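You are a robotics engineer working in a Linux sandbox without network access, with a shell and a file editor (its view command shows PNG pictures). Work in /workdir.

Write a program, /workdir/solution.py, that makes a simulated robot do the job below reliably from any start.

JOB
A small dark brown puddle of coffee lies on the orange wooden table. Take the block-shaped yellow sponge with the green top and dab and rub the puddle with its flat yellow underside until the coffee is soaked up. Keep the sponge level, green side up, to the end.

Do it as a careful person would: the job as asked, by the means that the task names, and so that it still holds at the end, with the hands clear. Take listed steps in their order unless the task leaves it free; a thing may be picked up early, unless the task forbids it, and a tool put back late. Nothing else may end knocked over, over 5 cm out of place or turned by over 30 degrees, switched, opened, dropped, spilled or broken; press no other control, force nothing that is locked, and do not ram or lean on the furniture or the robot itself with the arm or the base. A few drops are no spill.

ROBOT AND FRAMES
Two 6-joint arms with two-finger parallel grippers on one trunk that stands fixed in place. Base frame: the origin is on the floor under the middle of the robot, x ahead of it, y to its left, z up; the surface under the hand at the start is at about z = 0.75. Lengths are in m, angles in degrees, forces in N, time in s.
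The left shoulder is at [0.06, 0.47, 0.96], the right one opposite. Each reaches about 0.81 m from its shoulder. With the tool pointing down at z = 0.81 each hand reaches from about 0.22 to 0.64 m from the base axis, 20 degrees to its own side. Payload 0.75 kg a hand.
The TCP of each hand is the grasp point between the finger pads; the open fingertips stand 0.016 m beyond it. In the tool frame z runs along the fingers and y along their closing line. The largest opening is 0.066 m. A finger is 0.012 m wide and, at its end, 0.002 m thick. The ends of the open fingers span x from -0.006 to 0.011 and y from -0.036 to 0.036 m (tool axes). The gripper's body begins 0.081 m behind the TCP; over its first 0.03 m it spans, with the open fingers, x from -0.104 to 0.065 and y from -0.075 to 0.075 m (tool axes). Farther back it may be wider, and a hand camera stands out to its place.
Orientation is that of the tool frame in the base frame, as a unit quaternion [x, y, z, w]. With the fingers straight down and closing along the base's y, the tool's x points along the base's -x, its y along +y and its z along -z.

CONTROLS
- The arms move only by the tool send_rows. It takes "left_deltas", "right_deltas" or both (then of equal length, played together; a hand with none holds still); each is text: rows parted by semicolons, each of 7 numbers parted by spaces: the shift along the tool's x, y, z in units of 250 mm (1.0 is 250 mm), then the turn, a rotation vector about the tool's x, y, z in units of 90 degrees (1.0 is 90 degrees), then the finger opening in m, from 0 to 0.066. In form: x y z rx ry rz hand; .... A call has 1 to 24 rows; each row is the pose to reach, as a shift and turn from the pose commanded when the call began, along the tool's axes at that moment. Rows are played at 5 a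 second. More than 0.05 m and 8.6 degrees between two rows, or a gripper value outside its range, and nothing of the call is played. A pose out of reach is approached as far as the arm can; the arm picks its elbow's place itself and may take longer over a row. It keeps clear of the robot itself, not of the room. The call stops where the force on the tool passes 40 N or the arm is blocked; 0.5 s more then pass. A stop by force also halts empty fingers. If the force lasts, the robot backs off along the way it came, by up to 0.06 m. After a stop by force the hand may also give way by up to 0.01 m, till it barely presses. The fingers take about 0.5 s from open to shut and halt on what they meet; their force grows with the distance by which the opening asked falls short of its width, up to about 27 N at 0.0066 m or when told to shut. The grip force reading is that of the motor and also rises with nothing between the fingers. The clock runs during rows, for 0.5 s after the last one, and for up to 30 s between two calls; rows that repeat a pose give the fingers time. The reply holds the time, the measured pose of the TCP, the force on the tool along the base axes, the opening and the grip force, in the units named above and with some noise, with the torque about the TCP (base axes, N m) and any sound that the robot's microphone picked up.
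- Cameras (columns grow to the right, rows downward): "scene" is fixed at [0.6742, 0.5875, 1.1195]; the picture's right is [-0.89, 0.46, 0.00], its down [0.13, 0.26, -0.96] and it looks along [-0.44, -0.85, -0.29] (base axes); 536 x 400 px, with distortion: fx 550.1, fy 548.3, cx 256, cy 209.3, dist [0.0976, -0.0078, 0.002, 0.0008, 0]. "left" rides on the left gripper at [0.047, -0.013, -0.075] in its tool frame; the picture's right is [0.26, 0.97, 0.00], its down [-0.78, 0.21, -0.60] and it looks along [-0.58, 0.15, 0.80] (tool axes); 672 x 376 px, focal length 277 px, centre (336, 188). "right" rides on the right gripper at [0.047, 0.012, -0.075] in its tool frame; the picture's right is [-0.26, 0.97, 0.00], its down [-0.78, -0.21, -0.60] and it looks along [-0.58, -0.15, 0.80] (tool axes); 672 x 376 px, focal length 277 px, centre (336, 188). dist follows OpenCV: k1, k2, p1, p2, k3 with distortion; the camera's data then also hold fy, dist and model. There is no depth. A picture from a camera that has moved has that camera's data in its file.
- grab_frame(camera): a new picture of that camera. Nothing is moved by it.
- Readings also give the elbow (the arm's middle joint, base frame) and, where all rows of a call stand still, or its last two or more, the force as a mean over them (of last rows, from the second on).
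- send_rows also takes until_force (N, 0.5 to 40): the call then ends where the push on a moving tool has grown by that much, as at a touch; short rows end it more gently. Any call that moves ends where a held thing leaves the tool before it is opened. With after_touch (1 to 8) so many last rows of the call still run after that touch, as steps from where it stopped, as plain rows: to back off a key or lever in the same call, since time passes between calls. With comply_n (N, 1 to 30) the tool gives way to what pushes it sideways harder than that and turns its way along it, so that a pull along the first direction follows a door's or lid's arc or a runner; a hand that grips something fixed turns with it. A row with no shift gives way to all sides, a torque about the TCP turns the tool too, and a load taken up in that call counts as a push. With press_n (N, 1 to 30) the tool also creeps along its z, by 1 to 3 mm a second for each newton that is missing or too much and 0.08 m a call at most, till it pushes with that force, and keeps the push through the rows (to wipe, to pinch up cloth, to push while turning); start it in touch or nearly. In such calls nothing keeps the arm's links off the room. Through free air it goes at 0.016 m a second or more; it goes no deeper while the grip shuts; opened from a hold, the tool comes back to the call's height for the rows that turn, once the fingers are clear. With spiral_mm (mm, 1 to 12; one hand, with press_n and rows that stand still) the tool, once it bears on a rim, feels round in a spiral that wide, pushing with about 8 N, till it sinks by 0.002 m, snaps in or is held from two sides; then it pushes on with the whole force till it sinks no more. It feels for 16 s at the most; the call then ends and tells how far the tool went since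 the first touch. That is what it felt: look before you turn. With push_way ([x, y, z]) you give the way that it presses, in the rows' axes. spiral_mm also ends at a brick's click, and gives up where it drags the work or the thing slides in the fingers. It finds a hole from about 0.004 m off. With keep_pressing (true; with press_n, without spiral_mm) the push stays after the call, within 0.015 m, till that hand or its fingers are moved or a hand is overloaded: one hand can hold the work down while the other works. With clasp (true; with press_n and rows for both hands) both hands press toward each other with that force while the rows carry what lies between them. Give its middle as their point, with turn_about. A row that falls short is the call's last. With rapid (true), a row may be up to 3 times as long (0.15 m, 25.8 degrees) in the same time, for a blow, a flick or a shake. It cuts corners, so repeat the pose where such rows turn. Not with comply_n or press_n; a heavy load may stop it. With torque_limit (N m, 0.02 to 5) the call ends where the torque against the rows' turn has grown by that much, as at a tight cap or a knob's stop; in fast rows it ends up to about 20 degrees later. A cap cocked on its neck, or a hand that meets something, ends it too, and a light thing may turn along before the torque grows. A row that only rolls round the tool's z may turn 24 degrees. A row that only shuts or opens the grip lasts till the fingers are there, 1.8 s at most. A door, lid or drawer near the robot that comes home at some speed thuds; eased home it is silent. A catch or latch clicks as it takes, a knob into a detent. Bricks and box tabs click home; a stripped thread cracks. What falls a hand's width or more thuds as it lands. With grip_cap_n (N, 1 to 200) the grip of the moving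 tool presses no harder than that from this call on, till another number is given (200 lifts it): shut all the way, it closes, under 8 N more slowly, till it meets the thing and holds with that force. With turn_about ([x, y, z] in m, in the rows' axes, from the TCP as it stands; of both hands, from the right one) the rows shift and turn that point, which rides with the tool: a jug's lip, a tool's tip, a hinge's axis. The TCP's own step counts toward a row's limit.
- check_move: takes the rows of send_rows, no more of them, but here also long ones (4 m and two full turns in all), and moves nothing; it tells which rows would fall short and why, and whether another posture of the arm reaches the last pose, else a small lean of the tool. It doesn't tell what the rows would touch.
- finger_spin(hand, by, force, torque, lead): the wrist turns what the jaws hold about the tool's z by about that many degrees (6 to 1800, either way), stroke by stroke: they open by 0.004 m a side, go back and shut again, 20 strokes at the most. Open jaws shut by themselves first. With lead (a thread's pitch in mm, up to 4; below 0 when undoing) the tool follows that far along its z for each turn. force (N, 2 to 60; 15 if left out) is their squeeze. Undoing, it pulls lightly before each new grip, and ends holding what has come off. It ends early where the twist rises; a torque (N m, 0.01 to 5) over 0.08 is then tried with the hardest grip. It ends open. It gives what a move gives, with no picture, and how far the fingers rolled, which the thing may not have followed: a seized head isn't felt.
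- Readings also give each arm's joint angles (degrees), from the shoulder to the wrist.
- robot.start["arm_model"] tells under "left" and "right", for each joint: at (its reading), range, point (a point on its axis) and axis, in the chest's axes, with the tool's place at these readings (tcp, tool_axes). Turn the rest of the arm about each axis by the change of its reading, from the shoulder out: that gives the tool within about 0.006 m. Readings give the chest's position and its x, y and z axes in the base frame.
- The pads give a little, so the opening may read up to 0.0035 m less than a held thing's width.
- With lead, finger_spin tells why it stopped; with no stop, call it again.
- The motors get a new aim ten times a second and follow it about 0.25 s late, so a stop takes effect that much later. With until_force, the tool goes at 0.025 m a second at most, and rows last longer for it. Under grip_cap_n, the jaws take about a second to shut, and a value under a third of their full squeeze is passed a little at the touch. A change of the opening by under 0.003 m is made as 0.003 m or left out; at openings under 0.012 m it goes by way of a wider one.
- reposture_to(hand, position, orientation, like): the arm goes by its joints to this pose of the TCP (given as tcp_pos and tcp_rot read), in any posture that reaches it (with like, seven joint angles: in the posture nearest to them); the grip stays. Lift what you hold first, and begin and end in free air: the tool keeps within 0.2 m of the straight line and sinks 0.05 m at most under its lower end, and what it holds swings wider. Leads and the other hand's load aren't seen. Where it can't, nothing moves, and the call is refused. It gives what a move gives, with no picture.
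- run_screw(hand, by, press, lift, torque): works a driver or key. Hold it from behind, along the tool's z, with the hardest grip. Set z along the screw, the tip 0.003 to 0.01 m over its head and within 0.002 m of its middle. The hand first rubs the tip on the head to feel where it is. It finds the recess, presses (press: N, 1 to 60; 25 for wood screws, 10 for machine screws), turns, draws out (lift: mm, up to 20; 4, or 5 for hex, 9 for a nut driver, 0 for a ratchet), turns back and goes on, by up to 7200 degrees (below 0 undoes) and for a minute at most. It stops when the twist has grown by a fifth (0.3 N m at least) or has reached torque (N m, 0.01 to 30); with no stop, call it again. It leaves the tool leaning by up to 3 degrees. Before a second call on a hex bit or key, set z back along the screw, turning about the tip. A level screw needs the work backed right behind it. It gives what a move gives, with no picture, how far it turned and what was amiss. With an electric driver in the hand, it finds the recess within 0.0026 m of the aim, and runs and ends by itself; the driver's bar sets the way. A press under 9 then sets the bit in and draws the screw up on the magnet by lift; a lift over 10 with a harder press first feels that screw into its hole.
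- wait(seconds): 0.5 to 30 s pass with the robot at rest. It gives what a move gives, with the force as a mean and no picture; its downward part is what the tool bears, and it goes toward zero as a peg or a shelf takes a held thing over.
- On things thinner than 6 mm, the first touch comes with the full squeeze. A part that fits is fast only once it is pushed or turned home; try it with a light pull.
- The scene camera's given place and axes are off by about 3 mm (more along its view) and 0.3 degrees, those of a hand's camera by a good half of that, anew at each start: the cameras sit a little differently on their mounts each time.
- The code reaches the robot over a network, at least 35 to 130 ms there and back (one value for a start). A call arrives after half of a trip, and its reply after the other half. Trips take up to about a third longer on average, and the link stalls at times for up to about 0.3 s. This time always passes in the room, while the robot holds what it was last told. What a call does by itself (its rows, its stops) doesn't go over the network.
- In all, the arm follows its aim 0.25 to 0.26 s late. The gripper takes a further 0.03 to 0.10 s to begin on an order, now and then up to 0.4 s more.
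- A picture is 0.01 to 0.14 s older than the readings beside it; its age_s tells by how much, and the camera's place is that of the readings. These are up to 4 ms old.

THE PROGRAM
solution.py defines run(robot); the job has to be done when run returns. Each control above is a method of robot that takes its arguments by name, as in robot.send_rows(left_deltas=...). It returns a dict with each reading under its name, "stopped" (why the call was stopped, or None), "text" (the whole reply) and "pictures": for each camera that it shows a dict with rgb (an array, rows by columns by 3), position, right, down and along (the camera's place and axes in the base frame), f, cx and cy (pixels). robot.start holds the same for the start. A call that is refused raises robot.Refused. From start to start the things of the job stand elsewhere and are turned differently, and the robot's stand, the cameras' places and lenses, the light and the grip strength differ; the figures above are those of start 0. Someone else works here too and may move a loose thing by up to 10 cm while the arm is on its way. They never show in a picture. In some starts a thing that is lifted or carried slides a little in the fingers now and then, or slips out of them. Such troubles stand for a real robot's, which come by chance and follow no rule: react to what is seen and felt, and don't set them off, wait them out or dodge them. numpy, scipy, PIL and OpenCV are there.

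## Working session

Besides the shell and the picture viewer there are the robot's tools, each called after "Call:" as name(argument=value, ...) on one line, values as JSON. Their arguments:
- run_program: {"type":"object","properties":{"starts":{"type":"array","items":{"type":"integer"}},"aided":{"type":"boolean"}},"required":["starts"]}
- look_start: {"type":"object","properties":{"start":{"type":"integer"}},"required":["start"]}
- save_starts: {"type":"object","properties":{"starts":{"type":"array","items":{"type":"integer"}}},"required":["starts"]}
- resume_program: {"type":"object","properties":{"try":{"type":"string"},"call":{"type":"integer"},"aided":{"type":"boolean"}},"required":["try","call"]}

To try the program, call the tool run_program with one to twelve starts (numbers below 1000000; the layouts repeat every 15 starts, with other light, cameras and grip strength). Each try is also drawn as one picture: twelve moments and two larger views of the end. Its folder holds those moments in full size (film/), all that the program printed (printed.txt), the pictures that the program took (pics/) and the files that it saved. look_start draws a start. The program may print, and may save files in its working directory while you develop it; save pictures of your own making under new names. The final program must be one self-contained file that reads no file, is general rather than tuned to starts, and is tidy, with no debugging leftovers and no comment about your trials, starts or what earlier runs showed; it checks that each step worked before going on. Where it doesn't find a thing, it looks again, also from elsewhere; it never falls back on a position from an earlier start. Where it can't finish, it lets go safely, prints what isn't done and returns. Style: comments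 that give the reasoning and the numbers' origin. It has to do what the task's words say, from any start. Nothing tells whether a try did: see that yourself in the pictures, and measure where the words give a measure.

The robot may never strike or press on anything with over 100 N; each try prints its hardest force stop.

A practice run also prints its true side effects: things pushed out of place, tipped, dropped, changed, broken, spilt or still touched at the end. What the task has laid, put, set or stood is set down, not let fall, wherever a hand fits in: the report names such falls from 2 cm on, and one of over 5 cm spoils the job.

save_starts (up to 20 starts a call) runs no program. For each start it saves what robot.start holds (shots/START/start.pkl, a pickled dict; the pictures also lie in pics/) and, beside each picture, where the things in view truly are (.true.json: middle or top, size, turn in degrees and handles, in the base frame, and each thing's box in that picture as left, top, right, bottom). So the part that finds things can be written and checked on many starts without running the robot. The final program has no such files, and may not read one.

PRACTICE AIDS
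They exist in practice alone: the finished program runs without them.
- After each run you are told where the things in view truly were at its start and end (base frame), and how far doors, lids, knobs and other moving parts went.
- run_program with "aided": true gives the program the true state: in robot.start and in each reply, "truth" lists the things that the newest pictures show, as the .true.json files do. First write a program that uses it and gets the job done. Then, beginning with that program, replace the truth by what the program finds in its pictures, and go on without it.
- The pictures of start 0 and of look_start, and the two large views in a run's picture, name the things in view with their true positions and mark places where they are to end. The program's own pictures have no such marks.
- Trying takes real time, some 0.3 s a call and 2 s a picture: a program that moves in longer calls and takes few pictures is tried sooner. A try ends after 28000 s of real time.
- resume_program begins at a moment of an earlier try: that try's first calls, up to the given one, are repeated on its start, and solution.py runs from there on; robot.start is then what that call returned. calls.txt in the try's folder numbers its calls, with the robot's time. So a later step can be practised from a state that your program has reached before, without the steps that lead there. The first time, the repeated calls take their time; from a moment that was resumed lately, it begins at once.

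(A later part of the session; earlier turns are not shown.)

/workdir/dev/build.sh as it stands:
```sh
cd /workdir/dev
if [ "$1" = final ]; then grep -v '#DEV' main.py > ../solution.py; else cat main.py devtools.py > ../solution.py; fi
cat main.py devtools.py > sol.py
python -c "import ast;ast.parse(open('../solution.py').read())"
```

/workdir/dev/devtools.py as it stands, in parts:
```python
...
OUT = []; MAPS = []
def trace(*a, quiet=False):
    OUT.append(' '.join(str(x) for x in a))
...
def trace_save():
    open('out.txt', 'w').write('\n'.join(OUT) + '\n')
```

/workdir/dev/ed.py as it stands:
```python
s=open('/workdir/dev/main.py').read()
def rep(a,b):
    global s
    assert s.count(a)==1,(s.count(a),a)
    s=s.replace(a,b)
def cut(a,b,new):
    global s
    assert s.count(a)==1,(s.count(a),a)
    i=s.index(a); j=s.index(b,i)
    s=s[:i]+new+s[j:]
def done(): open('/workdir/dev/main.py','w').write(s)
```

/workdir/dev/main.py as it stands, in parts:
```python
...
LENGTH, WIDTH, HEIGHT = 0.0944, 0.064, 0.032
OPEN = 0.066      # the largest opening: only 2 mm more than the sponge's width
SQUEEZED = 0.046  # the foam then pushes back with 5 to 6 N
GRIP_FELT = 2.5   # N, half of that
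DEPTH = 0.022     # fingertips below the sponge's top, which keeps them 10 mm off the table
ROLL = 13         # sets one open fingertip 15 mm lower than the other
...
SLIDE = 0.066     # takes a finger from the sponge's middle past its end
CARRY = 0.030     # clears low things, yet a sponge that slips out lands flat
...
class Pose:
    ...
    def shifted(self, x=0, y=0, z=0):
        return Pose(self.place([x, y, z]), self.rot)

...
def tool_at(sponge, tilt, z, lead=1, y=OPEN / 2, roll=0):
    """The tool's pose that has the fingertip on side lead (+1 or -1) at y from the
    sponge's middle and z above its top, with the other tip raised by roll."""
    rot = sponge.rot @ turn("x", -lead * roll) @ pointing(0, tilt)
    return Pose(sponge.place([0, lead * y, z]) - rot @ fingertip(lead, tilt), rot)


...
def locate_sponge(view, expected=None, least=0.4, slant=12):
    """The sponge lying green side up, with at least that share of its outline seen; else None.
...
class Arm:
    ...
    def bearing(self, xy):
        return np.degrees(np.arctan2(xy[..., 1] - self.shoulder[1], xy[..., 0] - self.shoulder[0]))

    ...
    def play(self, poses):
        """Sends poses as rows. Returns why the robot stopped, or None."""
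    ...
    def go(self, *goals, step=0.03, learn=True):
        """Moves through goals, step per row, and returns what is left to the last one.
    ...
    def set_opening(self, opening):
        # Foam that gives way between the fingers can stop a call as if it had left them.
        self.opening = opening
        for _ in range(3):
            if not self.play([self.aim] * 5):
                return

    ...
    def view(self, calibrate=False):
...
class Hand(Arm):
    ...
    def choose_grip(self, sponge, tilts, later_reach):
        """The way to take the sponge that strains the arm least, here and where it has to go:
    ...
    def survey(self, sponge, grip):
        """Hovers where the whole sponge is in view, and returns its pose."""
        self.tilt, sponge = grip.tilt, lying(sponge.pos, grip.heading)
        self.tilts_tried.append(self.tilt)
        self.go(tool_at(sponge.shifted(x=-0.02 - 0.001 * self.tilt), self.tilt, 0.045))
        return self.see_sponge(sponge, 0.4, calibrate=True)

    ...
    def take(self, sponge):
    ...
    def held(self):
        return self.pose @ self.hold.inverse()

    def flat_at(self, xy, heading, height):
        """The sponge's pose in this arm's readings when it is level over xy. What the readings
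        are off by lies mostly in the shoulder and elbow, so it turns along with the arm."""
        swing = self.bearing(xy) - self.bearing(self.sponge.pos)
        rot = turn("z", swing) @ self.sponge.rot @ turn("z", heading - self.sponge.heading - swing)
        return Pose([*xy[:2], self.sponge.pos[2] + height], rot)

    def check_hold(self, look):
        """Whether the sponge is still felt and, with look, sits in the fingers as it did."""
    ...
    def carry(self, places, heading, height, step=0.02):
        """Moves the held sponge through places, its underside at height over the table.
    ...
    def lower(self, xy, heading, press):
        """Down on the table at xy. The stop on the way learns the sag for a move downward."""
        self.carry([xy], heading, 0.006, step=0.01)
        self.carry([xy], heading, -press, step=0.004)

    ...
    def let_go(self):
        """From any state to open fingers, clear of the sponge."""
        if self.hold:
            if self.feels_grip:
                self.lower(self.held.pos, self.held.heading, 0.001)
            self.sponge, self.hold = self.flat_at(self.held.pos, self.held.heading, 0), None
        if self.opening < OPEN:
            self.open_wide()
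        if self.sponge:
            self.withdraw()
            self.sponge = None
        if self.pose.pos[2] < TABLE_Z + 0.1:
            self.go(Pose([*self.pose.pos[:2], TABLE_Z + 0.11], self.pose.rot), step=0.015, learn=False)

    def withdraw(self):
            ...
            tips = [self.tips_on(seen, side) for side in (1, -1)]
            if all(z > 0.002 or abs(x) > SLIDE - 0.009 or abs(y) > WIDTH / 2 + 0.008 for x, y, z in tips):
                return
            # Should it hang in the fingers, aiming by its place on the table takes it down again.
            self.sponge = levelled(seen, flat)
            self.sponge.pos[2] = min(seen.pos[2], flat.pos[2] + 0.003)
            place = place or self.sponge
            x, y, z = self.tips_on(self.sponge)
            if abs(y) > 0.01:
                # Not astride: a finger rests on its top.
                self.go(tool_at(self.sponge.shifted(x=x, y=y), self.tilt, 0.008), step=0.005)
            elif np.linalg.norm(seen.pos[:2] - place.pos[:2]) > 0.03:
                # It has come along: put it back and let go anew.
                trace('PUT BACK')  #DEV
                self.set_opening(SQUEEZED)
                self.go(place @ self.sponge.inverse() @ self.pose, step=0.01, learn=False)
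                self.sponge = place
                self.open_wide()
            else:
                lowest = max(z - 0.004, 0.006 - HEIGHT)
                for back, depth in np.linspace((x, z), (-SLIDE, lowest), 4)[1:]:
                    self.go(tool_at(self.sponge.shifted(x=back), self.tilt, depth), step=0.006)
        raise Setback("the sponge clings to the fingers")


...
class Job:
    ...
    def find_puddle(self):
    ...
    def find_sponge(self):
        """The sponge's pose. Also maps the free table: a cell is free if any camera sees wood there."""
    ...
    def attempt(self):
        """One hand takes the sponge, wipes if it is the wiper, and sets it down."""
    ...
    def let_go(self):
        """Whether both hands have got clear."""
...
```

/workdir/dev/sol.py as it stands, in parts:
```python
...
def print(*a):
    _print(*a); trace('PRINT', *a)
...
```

View /workdir/runs/020_start3/film.png

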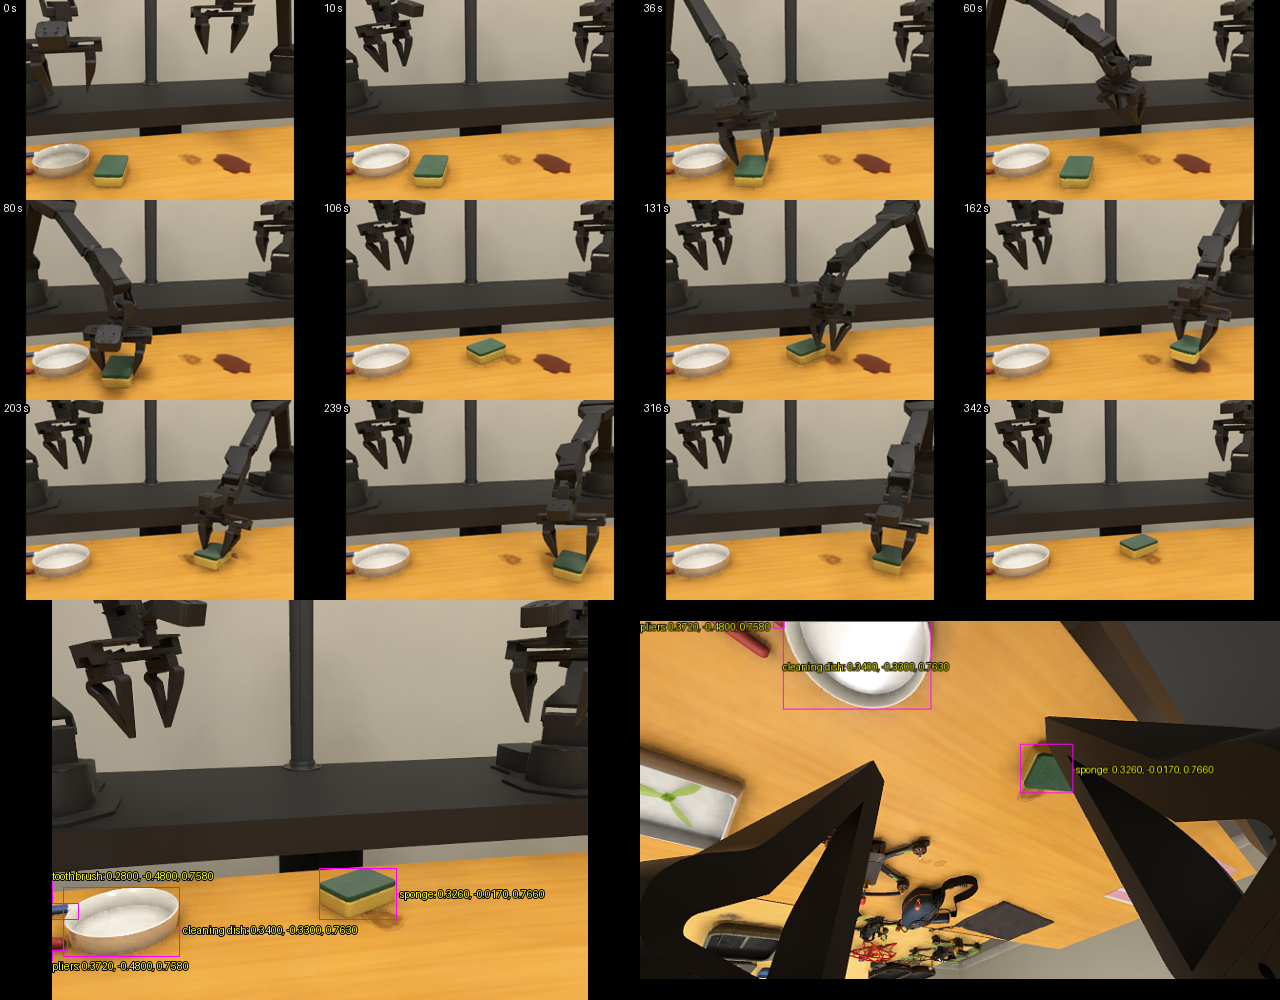

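```bash
cd /workdir/dev; for s in 0 13; do echo == $s; grep -v "miss\|fit\|cand" ../runs/020_start$s/out.txt | grep -B19 -A16 "PUT BACK" | sed 's/np.float64//; s/array//; s/q=.*//' | cut -c1-130; done
```

```text
== 0
L t=124.9 p=[0.47  0.098 0.812] F=[14.5, -12.8, -6.6] w=0.0476 g=4.5 
  HELD 46024 0.91
PRINT FAULT slip at height 0.03
L t=126.3 p=[0.469 0.099 0.812] F=[12.8, -13.6, -6.7] w=0.0657 g=0.0 
L t=127.4 p=[0.473 0.098 0.8  ] F=[-10.1, 11.6, 6.8] w=0.0456 g=0.2 
PRINT Looking again: the sponge slipped out of the fingers
L t=131.1 p=[0.473 0.097 0.8  ] F=[2.4, -2.6, 0.1] w=0.0606 g=0.0 
L t=133.2 p=[0.473 0.097 0.8  ] F=[3.0, -3.5, 0.9] w=0.0657 g=0.1 
L t=134.8 p=[0.472 0.097 0.8  ] F=[3.2, -3.4, 0.3] w=0.0605 g=0.0 
L t=136.3 p=[0.473 0.098 0.8  ] F=[-4.1, 3.9, -0.3] w=0.0655 g=0.1 
L t=137.9 p=[0.473 0.098 0.8  ] F=[2.4, -2.1, 0.2] w=0.0605 g=0.0 
L t=139.7 p=[0.473 0.098 0.8  ] F=[2.5, -1.1, 1.3] w=0.066 g=0.0 
  located (([0.472, 0.087, 0.787]), (-40.6)) share 0.58
  TIPS [ -1.5  40.5 -12. ] [ -2.1 -24.7  -1.8] rel [-8.9 -0.8 -0.5] n [-0.119 -0.116  0.986]
L t=141.6 p=[0.451 0.104 0.8  ] F=[13.8, -12.5, -7.4] w=0.066 g=0.0 
L t=143.1 p=[0.435 0.12  0.797] F=[12.4, -11.3, -6.6] w=0.066 g=0.0 
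L t=144.7 p=[0.42  0.133 0.797] F=[12.2, -11.7, -6.5] w=0.066 g=0.0 
  located (([0.435, 0.106, 0.792]), (-55.7)) share 0.43
  TIPS [-37.3  31.8 -16.8] [-18.1 -30.   -3.9] rel [-12.7   9.3  16. ] n [-0.287 -0.031  0.957]
PUT BACK
L t=146.7 p=[0.421 0.133 0.798] F=[6.5, -4.9, -7.7] w=0.0452 g=2.1 
L t=148.5 p=[0.454 0.11  0.796] F=[-10.9, 11.7, 6.1] w=0.0445 g=0.4 
L t=151.1 p=[0.454 0.11  0.797] F=[1.7, -2.2, 1.6] w=0.0603 g=0.0 
L t=152.8 p=[0.454 0.11  0.797] F=[1.7, -2.2, 0.7] w=0.0658 g=0.0 
L t=154.6 p=[0.454 0.111 0.796] F=[-5.3, 5.8, 0.2] w=0.0606 g=0.0 
L t=156.6 p=[0.454 0.111 0.797] F=[2.2, -1.9, 1.6] w=0.0654 g=0.0 
L t=158.3 p=[0.454 0.111 0.796] F=[2.3, -2.4, 1.0] w=0.0614 g=0.0 
L t=160.1 p=[0.454 0.111 0.796] F=[-5.1, 6.3, 0.5] w=0.0658 g=0.1 
  located (([0.463, 0.073, 0.785]), (-52.3)) share 0.47
  TIPS [-47.2  47.2  -9.6] [-17.3 -11.6  -6.5] rel [-2.8  0.1 26.9] n [-0.057 -0.046  0.997]
L t=162.5 p=[0.453 0.113 0.807] F=[7.2, -7.5, -8.7] w=0.066 g=0.1 
  located (([0.46 , 0.082, 0.784]), (-48.3)) share 0.82
  TIPS [-21.4  48.2   5.2] [-26.1 -17.7   5.2] rel [ 0.   0.6 -4.1] n [-0.019 -0.001  1.   ]
L t=164.2 p=[0.454 0.111 0.861] F=[0.4, -0.1, -9.8] w=0.066 g=0.1 
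L t=166.3 p=[0.288 0.279 1.005] F=[9.6, -8.8, 2.6] w=0.066 g=0.1 
  located (([0.466, 0.084, 0.781]), (-47.0)) share 0.97
== 13
L t=107.0 p=[0.446 0.124 0.79 ] F=[-5.1, 4.8, 8.9] w=0.047 g=2.4 
L t=109.8 p=[0.448 0.123 0.781] F=[3.2, -4.1, 14.2] w=0.0474 g=3.6 
L t=110.8 p=[0.448 0.124 0.781] F=[-8.6, 6.7, 12.2] w=0.0474 g=4.1 
L t=112.5 p=[0.446 0.126 0.795] F=[4.7, -4.8, -7.9] w=0.0467 g=1.9 
PRINT Looking again: the sponge slipped out of the fingers
L t=115.3 p=[0.446 0.126 0.795] F=[6.5, -7.9, -6.4] w=0.0608 g=0.1 
L t=116.9 p=[0.446 0.126 0.795] F=[6.6, -6.0, -6.1] w=0.0659 g=0.0 
  located (([0.452, 0.12 , 0.784]), (-42.6)) share 0.69
  TIPS [-5.6 34.  -6.3] [ -2.8 -31.9  -7.8] rel [1.3 0.  2.4] n [-0.041 -0.035  0.999]
L t=118.5 p=[0.431 0.14  0.791] F=[11.7, -12.8, -9.0] w=0.0659 g=0.1 
L t=120.1 p=[0.415 0.153 0.794] F=[11.8, -12.5, -7.9] w=0.0659 g=0.1 
L t=121.6 p=[0.401 0.169 0.792] F=[11.5, -8.9, -8.7] w=0.0659 g=0.0 
  located (([0.44 , 0.142, 0.785]), (-33.0)) share 0.87
  TIPS [-37.7  33.8  -9.6] [-48.2 -31.4 -11.8] rel [ 1.9  0.1 -9.1] n [-0.027 -0.021  0.999]
L t=122.8 p=[0.395 0.172 0.791] F=[9.8, -10.1, -10.2] w=0.0659 g=0.0 
L t=124.0 p=[0.387 0.175 0.79 ] F=[12.2, -12.3, -9.0] w=0.0659 g=0.1 
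L t=125.2 p=[0.381 0.18  0.788] F=[11.0, -10.9, -8.4] w=0.0659 g=0.1 
  located (([0.441, 0.176, 0.792]), (3.7)) share 0.52
  TIPS [-37.   36.6  -8.9] [-77.2 -13.4 -24.4] rel [ 16.8   6.1 -37.2] n [-0.077  0.251  0.965]
PUT BACK
L t=127.1 p=[0.38  0.18  0.788] F=[7.0, -6.0, -9.3] w=0.0458 g=0.1 
L t=129.2 p=[0.41  0.167 0.785] F=[-14.0, 7.7, 4.0] w=0.0458 g=0.1 
L t=131.0 p=[0.411 0.167 0.786] F=[-12.6, 8.5, 4.4] w=0.0608 g=0.0 
L t=132.7 p=[0.411 0.166 0.786] F=[-4.4, 4.2, 4.9] w=0.0659 g=0.0 
  located (([0.504, 0.16 , 0.788]), (-47.9)) share 0.37
  TIPS [-44.9 -39.3 -18.2] [-79.4 -95.6 -17.3] rel [ -1.4  -1.8 -31.4] n [-0.04  -0.083  0.996]
L t=135.3 p=[0.407 0.165 0.808] F=[13.7, -10.3, -7.0] w=0.0659 g=0.1 
  located (([0.458, 0.163, 0.806]), (-46.1)) share 0.35
  TIPS [-26.5  -3.7 -21.4] [-29.7 -69.5 -19. ] rel [ -2.4 -15.6  -2.5] n [ 0.115 -0.273  0.955]
L t=136.4 p=[0.407 0.165 0.811] F=[12.5, -9.4, -9.0] w=0.0659 g=0.1 
  located (([0.496, 0.154, 0.787]), (37.3)) share 0.55
  TIPS [-29.5  61.9  10.3] [-95.   54.    8.5] rel [  2.   -0.3 -83.1] n [-0.043 -0.024  0.999]
L t=138.2 p=[0.407 0.164 0.86 ] F=[-1.6, 2.1, -11.0] w=0.0659 g=0.0 
L t=140.1 p=[0.288 0.277 1.003] F=[9.5, -10.1, -0.5] w=0.0659 g=0.2 
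  located (([0.497, 0.171, 0.782]), (44.0)) share 0.93
PRINT FAULT moved [-0.028  0.075] 37
```

```bash
cd /workdir/dev; python - <<'E'
import re,glob,numpy as np
first=[];later=[]
for d in sorted(glob.glob('/workdir/runs/01[45789]_*')):
    L=open(d+'/out.txt').read().split('\n'); state=0
    for l in L:
        m=re.search(r' w=([\d.]+) g=',l)
        if m and float(m.group(1))<0.055: state=1
        if l.startswith('PLAN') or 'mount' in l: state=0
        if 'TIPS' in l and state:
            a,b=[np.array(p.split(']')[0].split(),float) for p in l.split('[')[1:3]]
            (first if state==1 else later).append(np.r_[(a+b)/2,a[0]-b[0]]); state=2
first=np.array(first);later=np.array(later)
np.set_printoptions(precision=1,suppress=True,linewidth=200)
print(len(first),len(later))
for n,A in (('first',first),('later',later)):
    print(n); print(np.percentile(A,[0,2,10,50,90,98,100],axis=0).T)
print(later[later[:,0]>-57])
E
```

```text
123 125
first
[[-10.1  -6.6  -3.8   0.3   3.7   5.2   6.3]
 [ -1.1  -1.   -0.7  -0.1   0.5   0.9   1.1]
 [-27.2 -25.7 -24.3 -21.7 -18.  -15.9 -15.7]
 [ -3.4  -2.6  -1.6  -0.2   0.9   2.    2.6]]
later
[[-66.4 -66.2 -65.7 -64.  -61.1 -58.2 -10.9]
 [ -3.6  -3.2  -2.2  -0.3   1.2   2.5   3.5]
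 [-29.8 -28.1 -27.  -23.5 -20.  -17.1 -15.9]
 [ -6.   -4.2  -2.7   0.4   2.3   3.8   5.8]]
[[-10.9  -0.2 -24.1  -3.3]
 [-55.4  -0.7 -26.2   0.5]]
```

```bash
cd /workdir/dev; cp main.py main_020.py; python - <<'E'
from ed import *; import ed
rep('''GRIP_FELT = 2.5   # N, half of that
''','''GRIP_FELT = 1.5   # N; empty fingers read under 0.5
''')
rep('''                self.lower(self.held.pos, self.held.heading, 0.001)
            self.sponge, self.hold''','''                self.lower(self.held.pos, self.held.heading, 0.001)
            else:  # the fingers may have closed on its top
                self.go(self.flat_at(self.held.pos, self.held.heading, CARRY) @ self.hold, step=0.01)
            self.sponge, self.hold''')
rep('''            if abs(y) > 0.01:
                # Not astride: a finger rests on its top.
                self.go(tool_at(self.sponge.shifted(x=x, y=y), self.tilt, 0.008), step=0.005)
''','''            if abs(y) > 0.005:
                # Not astride, so nothing pinches it: up, and away from the side that is touched.
                self.go(self.pose + np.r_[self.sponge.rot @ [0, 0.005 * np.sign(y), 0.008 - z], 0, 0, 0], step=0.005)
''')
rep('''                lowest = max(z - 0.004, 0.006 - HEIGHT)
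                for back, depth in np.linspace((x, z), (-SLIDE, lowest), 4)[1:]:
''','''                if z > 0.007 - DEPTH:  # tips that are near the rim go down past it first
                    z = -DEPTH
                    self.go(tool_at(self.sponge.shifted(x=x, y=y), self.tilt, z), step=0.004)
                lowest = max(z - 0.004, 0.006 - HEIGHT)
                for back, depth in np.linspace((x, z), (-SLIDE, lowest), 4)[1:]:
''')
ed.done()
E
cat > e12.py <<'E'

def run(robot):
    """Slips at many heights, as the robot would meet them: the move stops where the sponge leaves."""
    job = Job(robot)
    rng = np.random.default_rng(int(robot.start['left_tcp_pos'][0] * 1e4))
    try:
        job.find_puddle()
        job.attempt()
        hand = job.wiper
        for k, height in enumerate(rng.permutation([0.008, 0.012, 0.014, 0.016, 0.018, 0.02, 0.022, 0.026])):
            try:
                sponge = job.find_sponge()
                grip = hand.choose_grip(sponge, (20, 25), lambda t: 0)
                sponge = hand.survey(sponge, grip)
                hand.take(sponge)
                spot = np.array([0.42, 0.06]) + rng.uniform(-0.03, 0.03, 2)
                hand.carry([spot], None, CARRY)
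                hand.go(hand.flat_at(spot, hand.bearing(spot), height) @ hand.hold, step=0.01)
                n0 = len(OUT)
                hand.opening = OPEN; hand.play([hand.aim] * 3)
                if k % 2: hand.go(hand.pose + np.r_[rng.uniform(-0.005, 0.005, 2), 0, 0, 0, 0], learn=False)
                hand.set_opening(SQUEEZED)
                g = hand.reply['left_grasp_force']
                try:
                    hand.check_hold(True); why = 'held'
                except Setback as e:
                    why = str(e)[11:22]
                job.let_go()
                T = [l for l in OUT[n0:] if 'TIPS' in l]
                slant = max(np.degrees(np.arccos(min(1, float(l.split(' n [')[1].split()[2].strip(']'))))) for l in T)
                end = locate_sponge(hand.view(), None, 0.3)
                trace('CYCLE', height, 'g', g, why, 'looks', len(T), 'putback', sum('PUT' in l for l in OUT[n0:]), 'slant', round(slant), 'drag', end and np.round((end.pos[:2] - spot) * 1000), T[0].split('rel')[0])
            except Setback as why:
                print('Setback', why)
                job.let_go()
    finally:
        trace_save()
E
cat main.py devtools.py e12.py > ../solution.py; python -c "import ast;ast.parse(open('../solution.py').read())"
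```

```text
(no output)
```

Call:
run_program(starts=[0,13,27])

```text
start 0: the program crashed; ended at 169 s after 156 calls; force stops 0; side effects: sponge tipped; picture: runs/021_start0/film.png
truly, at the start (base frame, m): sponge middle [0.526, -0.132, 0.766]; cleaning dish middle [0.39, -0.33, 0.763], turned 180.0 degrees; front right bare motor middle [0.662, -0.084, 0.771], turned to -0.0 degrees (shut 0.0, open 360.0); pliers middle [0.422, -0.48, 0.758], turned -100.0 degrees; toothbrush middle [0.33, -0.48, 0.758], turned -85.0 degrees; front left bare motor middle [0.713, -0.242, 0.771], turned to 0.0 degrees (shut 0.0, open 360.0); third head strap link middle [0.72, 0.11, 0.762], turned to -0.0 degrees (shut -60.0, open 60.0); fourth head strap link middle [0.741, 0.136, 0.762], turned to -0.0 degrees (shut -60.0, open 60.0); second head strap link middle [0.733, 0.081, 0.762], turned to -0.0 degrees (shut -60.0, open 60.0); bare quadcopter middle [0.766, -0.138, 0.78], turned -162.0 degrees; spiral cable wrap middle [0.758, 0.098, 0.756], turned 112.0 degrees; first head strap link middle [0.759, 0.066, 0.762], turned to -0.0 degrees (shut -60.0, open 60.0); fifth head strap link middle [0.776, 0.143, 0.762], turned to -0.0 degrees (shut -60.0, open 60.0)
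truly, at the end (base frame, m): sponge middle [0.444, 0.031, 0.783]; cleaning dish middle [0.39, -0.33, 0.763], turned 180.0 degrees; toothbrush middle [0.33, -0.48, 0.758], turned -85.0 degrees; pliers middle [0.422, -0.48, 0.758], turned -100.0 degrees
truly, parts that move: front right bare motor turns from 0 (shut) to 360 (open) degrees: -0 at the start, -0 to -0 on the way, -0 at the end; front left bare motor turns from 0 (shut) to 360 (open) degrees: 0 at the start, 0 to 0 on the way, 0 at the end; third head strap link turns from -60 (shut) to 60 (open) degrees: -0 at the start, -0 to -0 on the way, -0 at the end; fourth head strap link turns from -60 (shut) to 60 (open) degrees: -0 at the start, -0 to -0 on the way, -0 at the end; second head strap link turns from -60 (shut) to 60 (open) degrees: -0 at the start, -0 to -0 on the way, -0 at the end; first head strap link turns from -60 (shut) to 60 (open) degrees: -0 at the start, -0 to -0 on the way, -0 at the end; fifth head strap link turns from -60 (shut) to 60 (open) degrees: -0 at the start, -0 to -0 on the way, -0 at the end; sixth head strap link turns from -60 (shut) to 60 (open) degrees: -0 at the start, -0 to -0 on the way, -0 at the end
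Traceback (most recent call last):
  File "solution.py", line 1014, in run
    sponge = job.find_sponge()
  File "solution.py", line 833, in find_sponge
    raise Impasse("the sponge was not found lying green side up")
<run_path>.Impasse: the sponge was not found lying green side up

start 13: the program crashed; ended at 325 s after 284 calls; force stops 0; side effects: sponge is still touched; picture: runs/021_start13/film.png
truly, at the start (base frame, m): sponge middle [0.401, -0.058, 0.766]; cleaning dish middle [0.34, -0.33, 0.763], turned 180.0 degrees; front right bare motor middle [0.612, -0.084, 0.771], turned to -0.0 degrees (shut 0.0, open 360.0); third head strap link middle [0.67, 0.11, 0.762], turned to -0.0 degrees (shut -60.0, open 60.0); fourth head strap link middle [0.691, 0.136, 0.762], turned to -0.0 degrees (shut -60.0, open 60.0); second head strap link middle [0.683, 0.081, 0.762], turned to -0.0 degrees (shut -60.0, open 60.0); front left bare motor middle [0.663, -0.242, 0.771], turned to 0.0 degrees (shut 0.0, open 360.0); spiral cable wrap middle [0.708, 0.098, 0.756], turned 112.0 degrees; fifth head strap link middle [0.726, 0.143, 0.762], turned to -0.0 degrees (shut -60.0, open 60.0); pliers middle [0.372, -0.48, 0.758], turned -100.0 degrees; first head strap link middle [0.709, 0.066, 0.762], turned to -0.0 degrees (shut -60.0, open 60.0); toothbrush middle [0.28, -0.48, 0.758], turned -85.0 degrees
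truly, at the end (base frame, m): sponge middle [0.289, 0.271, 1.009]; cleaning dish middle [0.34, -0.33, 0.763], turned 180.0 degrees; front right bare motor middle [0.612, -0.084, 0.771], turned to -0.0 degrees (shut 0.0, open 360.0)
truly, parts that move: front right bare motor turns from 0 (shut) to 360 (open) degrees: -0 at the start, -0 to -0 on the way, -0 at the end; third head strap link turns from -60 (shut) to 60 (open) degrees: -0 at the start, -0 to -0 on the way, -0 at the end; fourth head strap link turns from -60 (shut) to 60 (open) degrees: -0 at the start, -0 to -0 on the way, -0 at the end; second head strap link turns from -60 (shut) to 60 (open) degrees: -0 at the start, -0 to -0 on the way, -0 at the end; front left bare motor turns from 0 (shut) to 360 (open) degrees: 0 at the start, 0 to 0 on the way, 0 at the end; fifth head strap link turns from -60 (shut) to 60 (open) degrees: -0 at the start, -0 to -0 on the way, -0 at the end; first head strap link turns from -60 (shut) to 60 (open) degrees: -0 at the start, -0 to -0 on the way, -0 at the end; sixth head strap link turns from -60 (shut) to 60 (open) degrees: -0 at the start, -0 to -0 on the way, -0 at the end
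Setback the sponge is not lying flat before the fingers
Traceback (most recent call last):
  File "solution.py", line 1014, in run
    sponge = job.find_sponge()
  File "solution.py", line 833, in find_sponge
    raise Impasse("the sponge was not found lying green side up")
<run_path>.Impasse: the sponge was not found lying green side up

start 27: the program crashed; ended at 180 s after 156 calls; force stops 0; side effects: sponge is still touched; picture: runs/021_start27/film.png
truly, at the start (base frame, m): sponge middle [0.32, -0.197, 0.766]; cleaning dish middle [0.39, -0.38, 0.763], turned 180.0 degrees; pliers middle [0.422, -0.53, 0.758], turned -100.0 degrees; toothbrush middle [0.33, -0.53, 0.758], turned -85.0 degrees; front right bare motor middle [0.662, -0.134, 0.771], turned to -0.0 degrees (shut 0.0, open 360.0); front left bare motor middle [0.713, -0.292, 0.771], turned to 0.0 degrees (shut 0.0, open 360.0); bare quadcopter middle [0.765, -0.188, 0.78], turned -162.0 degrees; third head strap link middle [0.72, 0.06, 0.762], turned to -0.0 degrees (shut -60.0, open 60.0)
truly, at the end (base frame, m): sponge middle [0.291, 0.268, 1.004]; cleaning dish middle [0.39, -0.38, 0.763], turned 180.0 degrees; toothbrush middle [0.33, -0.53, 0.758], turned -85.0 degrees; pliers middle [0.422, -0.53, 0.758], turned -100.0 degrees
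truly, parts that move: front right bare motor turns from 0 (shut) to 360 (open) degrees: -0 at the start, -0 to -0 on the way, -0 at the end; front left bare motor turns from 0 (shut) to 360 (open) degrees: 0 at the start, 0 to 0 on the way, 0 at the end; third head strap link turns from -60 (shut) to 60 (open) degrees: -0 at the start, -0 to -0 on the way, -0 at the end; fourth head strap link turns from -60 (shut) to 60 (open) degrees: -0 at the start, -0 to -0 on the way, -0 at the end; second head strap link turns from -60 (shut) to 60 (open) degrees: -0 at the start, -0 to -0 on the way, -0 at the end; first head strap link turns from -60 (shut) to 60 (open) degrees: -0 at the start, -0 to -0 on the way, -0 at the end; fifth head strap link turns from -60 (shut) to 60 (open) degrees: -0 at the start, -0 to -0 on the way, -0 at the end; sixth head strap link turns from -60 (shut) to 60 (open) degrees: -0 at the start, -0 to -0 on the way, -0 at the end
Letting go again: the sponge slipped out of the fingers
Traceback (most recent call last):
  File "solution.py", line 1014, in run
    sponge = job.find_sponge()
  File "solution.py", line 833, in find_sponge
    raise Impasse("the sponge was not found lying green side up")
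<run_path>.Impasse: the sponge was not found lying green side up
```

```bash
cd /workdir/dev; sh build.sh; grep -h CYCLE ../runs/021_*/out.txt; for s in 0 27; do echo == $s; grep -v "miss\|fit\|cand" ../runs/021_start$s/out.txt | tac | awk '/mount/{exit} {print}' | tac | tail -n +14 | head -32 | sed 's/np.float64//; s/array//; s/q=\[[^]]*\]//' | cut -c1-130; done
```

```text
CYCLE 0.026 g 0.0 slipped out looks 1 putback 0 slant 0 drag [-1.  7.]   TIPS [ 5.9 31.4  7.4] [  7.6 -34.6   8.2] 
CYCLE 0.018 g 2.0 has slid in looks 2 putback 0 slant 4 drag None   TIPS [ -4.5  35.3 -13.3] [ -2.1 -30.4  -8.2] 
CYCLE 0.012 g 3.0 held looks 2 putback 0 slant 3 drag [5. 5.]   TIPS [  3.4  32.1 -22.3] [ -4.1 -33.5 -23.4] 
CYCLE 0.014 g 2.7 has slid in looks 2 putback 0 slant 3 drag [2. 5.]   TIPS [ -9.   33.  -11.1] [ -7.6 -33.  -11.8] 
CYCLE 0.016 g 2.8 has slid in looks 2 putback 0 slant 4 drag [4. 5.]   TIPS [  0.2  33.8 -13.8] [  2.3 -32.2 -14.3] 
CYCLE 0.016 g 2.0 has slid in looks 1 putback 0 slant 3 drag [1. 6.]   TIPS [ 5.9 32.8 25.9] [  8.  -33.2  26.3] 
CYCLE 0.022 g 2.1 has slid in looks 3 putback 0 slant 26 drag None   TIPS [ -1.4  33.5 -26. ] [  4.9 -31.2 -14.3] 
== 0
  located (([0.397, 0.098, 0.784]), (-47.3)) share 0.44
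  TIPS [ 0.8 33.5 -9.4] [ -2.5 -32.4  -9. ] rel [-0.3 -0.6 -2.8] n [-0.013  0.001  1.   ]
L t=103.4 p=[0.396 0.1   0.787] F=[-9.2, 10.3, 5.4] w=0.066 g=0.0   
L t=104.7 p=[0.395 0.1   0.779] F=[-6.2, 8.4, 4.8] w=0.066 g=0.0   
  located (([0.397, 0.098, 0.784]), (-47.0)) share 0.58
  TIPS [ -0.8  32.9 -22.8] [ -0.7 -33.  -22.2] rel [-0.6  0.3  0.1] n [-0.014  0.007  1.   ]
L t=106.6 p=[0.396 0.1   0.779] F=[-8.6, 8.1, 6.2] w=0.0478 g=4.7   
L t=108.6 p=[0.396 0.099 0.812] F=[3.1, -5.0, -7.7] w=0.0477 g=5.0   
  HELD 51253 0.96
L t=110.2 p=[0.444 0.047 0.805] F=[-12.8, 14.4, 2.0] w=0.0477 g=4.4   
  HELD 50763 0.96
L t=111.5 p=[0.445 0.045 0.799] F=[2.9, -2.9, 5.4] w=0.0477 g=4.6   
L t=113.6 p=[0.444 0.045 0.798] F=[1.8, -1.1, -0.2] w=0.0657 g=0.0   
L t=114.6 p=[0.448 0.046 0.798] F=[-14.0, 13.3, 2.7] w=0.0658 g=0.3   
L t=116.3 p=[0.449 0.046 0.798] F=[-8.9, 8.8, 3.4] w=0.0464 g=2.0   
  HELD 37913 0.65
L t=117.4 p=[0.449 0.046 0.796] F=[-12.7, 13.8, 5.3] w=0.0465 g=2.3   
L t=118.7 p=[0.449 0.046 0.792] F=[-2.3, 2.5, 8.7] w=0.0465 g=2.1   
L t=121.3 p=[0.449 0.045 0.792] F=[2.9, -2.6, 1.8] w=0.0608 g=0.0   
L t=123.3 p=[0.449 0.045 0.792] F=[3.0, -2.6, 0.6] w=0.0658 g=0.5   
L t=124.8 p=[0.449 0.045 0.792] F=[-3.4, 3.5, 0.6] w=0.061 g=0.3   
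L t=127.0 p=[0.449 0.045 0.792] F=[3.0, -3.1, 0.1] w=0.066 g=0.5   
  located (([0.45 , 0.039, 0.785]), (-49.7)) share 0.43
  TIPS [ -4.5  35.3 -13.3] [ -2.1 -30.4  -8.2] rel [-4.5 -0.3  2.1] n [-0.061 -0.04   0.997]
L t=128.3 p=[0.448 0.044 0.783] F=[-12.9, 12.2, 7.5] w=0.066 g=0.6   
L t=130.1 p=[0.432 0.06  0.776] F=[14.1, -15.4, -7.9] w=0.066 g=0.0   
L t=131.6 p=[0.421 0.074 0.779] F=[12.7, -14.6, -7.7] w=0.066 g=0.1   
L t=133.2 p=[0.406 0.091 0.775] F=[11.4, -13.8, -8.9] w=0.066 g=0.0   
  located None share 0.25
  TIPS [-66.2  32.7 -26.5] [-66.1 -33.3 -26.3] rel [-0.2 -0.3  0. ] n [-0.012  0.009  1.   ]
L t=135.3 p=[0.407 0.093 0.861] F=[0.5, 0.7, -9.3] w=0.066 g=0.1   
  located None share 0.3
== 27
  located (([0.438, 0.061, 0.782]), (-48.6)) share 0.47
  TIPS [ 1.6 33.9 -4.8] [  0.  -32.1  -5.9] rel [ 0.9 -0.7 -1.4] n [-0.008 -0.036  0.999]
L t=111.7 p=[0.438 0.062 0.788] F=[-1.9, 2.0, 5.9] w=0.0661 g=0.0   
L t=113.1 p=[0.437 0.064 0.777] F=[3.3, -4.1, 6.4] w=0.0661 g=0.2   
  located (([0.438, 0.062, 0.782]), (-48.2)) share 0.75
  TIPS [  0.3  33.6 -23.2] [  0.1 -32.4 -23.8] rel [ 0.5 -0.1 -0.2] n [-0.018 -0.036  0.999]
L t=115.1 p=[0.437 0.064 0.776] F=[1.3, -2.9, 5.6] w=0.0475 g=5.6   
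L t=117.2 p=[0.437 0.064 0.804] F=[-0.8, 1.7, -9.1] w=0.0475 g=5.3   
  HELD 49900 0.94
L t=118.5 p=[0.425 0.043 0.807] F=[-12.6, 17.7, 1.6] w=0.0475 g=5.0   
  HELD 49953 0.93
L t=119.9 p=[0.425 0.043 0.798] F=[3.0, -4.8, 6.0] w=0.0475 g=4.6   
L t=121.3 p=[0.424 0.043 0.796] F=[2.8, -4.4, 5.4] w=0.0654 g=0.1   
L t=122.4 p=[0.423 0.04  0.796] F=[-12.0, 16.3, 2.7] w=0.0654 g=0.2   
L t=124.2 p=[0.423 0.039 0.797] F=[-9.2, 12.7, 4.6] w=0.046 g=2.1   
  HELD 38392 0.57
L t=125.4 p=[0.424 0.039 0.795] F=[-5.6, 7.2, 7.0] w=0.0464 g=2.4   
L t=126.8 p=[0.424 0.038 0.789] F=[-0.8, 0.5, 9.9] w=0.0464 g=2.5   
L t=129.1 p=[0.423 0.039 0.786] F=[-4.1, 4.9, 4.7] w=0.0608 g=1.0   
L t=130.9 p=[0.423 0.039 0.785] F=[-6.8, 7.4, 4.6] w=0.0657 g=0.0   
L t=132.7 p=[0.423 0.039 0.784] F=[3.0, -4.9, 6.2] w=0.0612 g=1.3   
L t=134.6 p=[0.423 0.039 0.784] F=[3.9, -5.8, 5.4] w=0.0661 g=0.0   
  located (([0.419, 0.036, 0.785]), (-55.4)) share 0.38
  TIPS [ -1.4  33.5 -26. ] [  4.9 -31.2 -14.3] rel [-10.3   0.2   5.5] n [-0.17  -0.144  0.975]
L t=136.5 p=[0.406 0.054 0.785] F=[12.5, -16.5, -6.2] w=0.0661 g=0.0   
L t=138.4 p=[0.394 0.074 0.783] F=[11.9, -15.6, -5.1] w=0.0661 g=0.1   
L t=140.0 p=[0.38  0.094 0.78 ] F=[12.3, -12.9, -6.2] w=0.0661 g=0.2   
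  located (([0.38 , 0.084, 0.791]), (-56.3)) share 0.63
  TIPS [ -8.6  24.2 -41.3] [ -7.  -36.6 -15.6] rel [-22.9   3.2   0.8] n [-0.382 -0.213  0.899]
L t=142.5 p=[0.384 0.095 0.81 ] F=[-2.6, 2.1, -10.1] w=0.0661 g=0.2   
  located None share 0.25
  TIPS [-6.2 44.2  6.1] [ -5.4 -21.8   5.7] rel [0.3 0.9 0.7] n [-0.029 -0.039  0.999]
```

```bash
cd /workdir/dev; for s in 13; do echo == $s; grep -v "miss\|fit\|cand" ../runs/021_start$s/out.txt | tac | awk '/mount/{n++; if(n==2)exit} {print}' | tac | tail -n +14 | head -42 | sed 's/np.float64//; s/array//; s/q=\[[^]]*\]//' | cut -c1-130; done; tail -n 70 ../runs/021_start27/calls.txt | head -40 | awk '{printf "%s:%s:%s ",$1,$2,substr($4,1,4)}'; ls ../runs/021_start27/pics/*left.png | tail -14 | xargs -n1 basename | tr '\n' ' '; echo;  ls ../runs/021_start0/pics/*left.png | tail -14 | xargs -n1 basename | tr '\n' ' '; echo; ls ../runs/021_start13/pics/*left.png | tail -16 | xargs -n1 basename | tr '\n' ' '
```

```text
== 13
  located (([0.402, 0.06 , 0.783]), (-51.9)) share 0.45
  TIPS [ 3.7 34.1 -5. ] [  1.1 -31.8  -5.5] rel [ 0.4  0.5 -2.3] n [-0.042 -0.039  0.998]
L t=237.1 p=[0.404 0.059 0.786] F=[2.7, -4.8, 6.0] w=0.0659 g=0.0   
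L t=238.4 p=[0.403 0.062 0.778] F=[-0.7, -1.2, 6.2] w=0.0659 g=0.1   
  located (([0.402, 0.06 , 0.783]), (-52.3)) share 0.27
  TIPS [  1.1  34.3 -23.2] [  1.7 -31.7 -23.3] rel [0.1 0.7 0.5] n [-0.05  -0.038  0.998]
L t=240.3 p=[0.402 0.062 0.777] F=[-0.4, -1.3, 5.9] w=0.0477 g=5.3   
L t=242.3 p=[0.403 0.063 0.807] F=[1.2, 2.2, -10.3] w=0.0477 g=4.9   
  HELD 48326 0.92
L t=243.3 p=[0.404 0.068 0.807] F=[12.5, -15.9, -6.6] w=0.0477 g=4.7   
  HELD 48250 0.92
L t=244.9 p=[0.405 0.07  0.792] F=[-10.2, 11.4, 5.1] w=0.0477 g=4.4   
L t=246.3 p=[0.406 0.069 0.793] F=[-11.5, 13.9, 2.6] w=0.0656 g=0.0   
L t=248.0 p=[0.407 0.068 0.793] F=[-7.9, 11.1, 4.0] w=0.0464 g=2.8   
  HELD 40989 0.62
L t=249.3 p=[0.407 0.067 0.795] F=[-5.6, 6.2, -5.4] w=0.0464 g=2.6   
L t=251.6 p=[0.408 0.067 0.791] F=[1.7, -3.2, 7.3] w=0.0467 g=2.9   
L t=253.4 p=[0.408 0.068 0.789] F=[2.8, -3.8, 6.5] w=0.0608 g=0.8   
L t=255.1 p=[0.407 0.068 0.787] F=[-0.2, -1.0, 4.2] w=0.0659 g=0.0   
  located (([0.408, 0.067, 0.783]), (-50.7)) share 0.46
  TIPS [  0.2  33.8 -13.8] [  2.3 -32.2 -14.3] rel [0.5 0.2 1.9] n [-0.042 -0.04   0.998]
L t=256.4 p=[0.408 0.069 0.78 ] F=[-10.7, 11.8, 5.8] w=0.0659 g=0.0   
L t=258.1 p=[0.394 0.085 0.779] F=[12.9, -14.3, -7.9] w=0.0659 g=0.0   
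L t=259.7 p=[0.378 0.102 0.778] F=[11.5, -15.0, -6.7] w=0.0659 g=0.1   
L t=261.2 p=[0.365 0.121 0.777] F=[9.9, -13.7, -8.3] w=0.0659 g=0.1   
  located (([0.401, 0.067, 0.784]), (-53.5)) share 0.8
  TIPS [-64.5  35.5 -23.9] [-61.5 -30.4 -24.7] rel [0.7 1.2 2.7] n [-0.043 -0.026  0.999]
L t=263.2 p=[0.365 0.121 0.861] F=[-0.4, 1.7, -11.9] w=0.0659 g=0.0   
  located (([0.409, 0.071, 0.785]), (127.2)) share 0.99
CYCLE 0.016 g 2.8 has slid in looks 2 putback 0 slant 4 drag [4. 5.]   TIPS [  0.2  33.8 -13.8] [  2.3 -32.2 -14.3] 
L t=265.3 p=[0.289 0.278 1.004] F=[11.1, -10.6, 2.1] w=0.0659 g=0.1   
  located (([0.413, 0.074, 0.785]), (132.2)) share 0.98
L t=268.2 p=[0.381 0.112 0.845] F=[-9.3, 12.1, 2.9] w=0.0659 g=0.1   
  mount [ 1.659  1.02  -1.174] 1.0
  located (([0.408, 0.072, 0.783]), (-52.8)) share 0.95
  TIPS [-49.   37.9  40.7] [-43.2 -27.8  44.4] rel [-3.2 -0.   5. ] n [-0.045 -0.04   0.998]
L t=269.7 p=[0.397 0.067 0.827] F=[-9.1, 16.4, 2.7] w=0.0659 g=0.0   
L t=270.7 p=[0.398 0.067 0.817] F=[3.2, -4.8, 5.7] w=0.0659 g=0.0   
L t=271.6 p=[0.397 0.066 0.811] F=[-3.2, 2.4, 5.1] w=0.0659 g=0.1   
  located (([0.41 , 0.067, 0.786]), (-53.1)) share 0.52
  TIPS [-5.3 27.2 16. ] [ -5.  -37.1   1.1] rel [13.  -0.4  0.2] n [-0.041 -0.045  0.998]
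L t=272.7 p=[0.399 0.061 0.807] F=[-9.7, 15.7, 3.1] w=0.0659 g=0.0   
87:98.4:send 88:98.5:grab 89:100.0:send 90:101.0:send 91:102.0:send 92:102.2:grab 93:103.2:send 94:104.3:send 95:106.8:send 96:107.8:send 97:108.8:send 98:109.9:send 99:110.0:grab 100:111.7:send 101:113.1:send 102:113.2:grab 103:115.1:send 104:115.2:grab 105:117.2:send 106:117.3:grab 107:118.5:send 108:118.6:grab 109:119.9:send 110:121.3:send 111:122.4:send 112:124.2:send 113:124.3:grab 114:125.4:send 115:126.8:send 116:129.1:send 117:130.9:send 118:132.7:send 119:134.6:send 120:134.7:grab 121:136.5:send 122:138.4:send 123:140.0:send 124:140.1:grab 125:142.5:send 126:142.6:grab 120_left.png 122_left.png 124_left.png 126_left.png 132_left.png 141_left.png 145_left.png 148_left.png 150_left.png 153_left.png 156_left.png 159_left.png 163_left.png 166_left.png 
116_left.png 119_left.png 122_left.png 124_left.png 126_left.png 132_left.png 140_left.png 146_left.png 149_left.png 152_left.png 155_left.png 158_left.png 162_left.png 165_left.png 
251_left.png 257_left.png 259_left.png 262_left.png 265_left.png 269_left.png 276_left.png 280_left.png 281_left.png 285_left.png 287_left.png 291_left.png 294_left.png 297_left.png 300_left.png 303_left.png 
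```

```bash
cd /workdir/dev; grep -v "miss\|fit\|cand" ../runs/021_start13/out.txt | tac | awk '/mount/{exit} {print}' | tac | tail -n +8 | head -18 | sed 's/np.float64//; s/array//; s/q=\[[^]]*\]//' | cut -c1-130; python - <<'E'
import cv2,numpy as np
R='/workdir/runs/021_start'
rows=[(0,(122,124,126,132,140)),(27,(114,120,122,124,126)),(13,(259,262,265,269,276))]
import os
out=[]
for s,ns in rows:
    r=[]
    for n in ns:
        f=f'{R}{s}/pics/{n:03d}_left.png'
        im=cv2.imread(f) if os.path.exists(f) else np.zeros((376,672,3),np.uint8)
        im=cv2.resize(im[:,100:572],(320,255)); cv2.putText(im,f'{s}:{n}',(5,20),0,0.6,(255,255,255),2); r.append(im)
    out.append(np.hstack(r))
cv2.imwrite('t.png',np.vstack(out))
E
```

```text
L t=272.7 p=[0.399 0.061 0.807] F=[-9.7, 15.7, 3.1] w=0.0659 g=0.0   
L t=273.6 p=[0.399 0.062 0.8  ] F=[-10.8, 14.3, 4.4] w=0.0659 g=0.0   
L t=276.0 p=[0.407 0.067 0.801] F=[8.0, -11.8, -8.9] w=0.0659 g=0.1   
L t=277.1 p=[0.41 0.07 0.8 ] F=[12.2, -16.4, -6.9] w=0.0659 g=0.1   
L t=278.1 p=[0.413 0.072 0.798] F=[-9.2, 10.4, 3.5] w=0.0659 g=0.0   
L t=279.0 p=[0.416 0.073 0.796] F=[-12.3, 13.1, 2.9] w=0.0659 g=0.2   
  located (([0.413, 0.075, 0.783]), (-50.5)) share 0.59
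  TIPS [ 7.2 34.  -5. ] [  4.3 -31.9  -4.9] rel [-0.   0.5 -2.5] n [-0.049 -0.037  0.998]
L t=280.6 p=[0.416 0.073 0.787] F=[-6.0, 6.5, 6.9] w=0.0659 g=0.5   
L t=282.0 p=[0.416 0.072 0.781] F=[1.3, -2.0, 8.2] w=0.0659 g=1.0   
  located None share 0.25
PRINT Setback the sponge is not lying flat before the fingers
  located (([0.412, 0.072, 0.784]), (-49.1)) share 0.26
  TIPS [  6.7  34.6 -23.3] [  5.4 -31.2 -18.6] rel [-4.1 -0.9 -1.1] n [-0.089 -0.095  0.991]
L t=284.0 p=[0.399 0.09  0.778] F=[12.9, -13.4, -8.0] w=0.0659 g=0.1   
L t=285.6 p=[0.383 0.106 0.779] F=[13.2, -13.8, -8.4] w=0.0659 g=0.1   
L t=287.3 p=[0.367 0.124 0.779] F=[11.4, -13.3, -8.2] w=0.0659 g=0.3   
  located (([0.368, 0.116, 0.795]), (-51.3)) share 0.52
```

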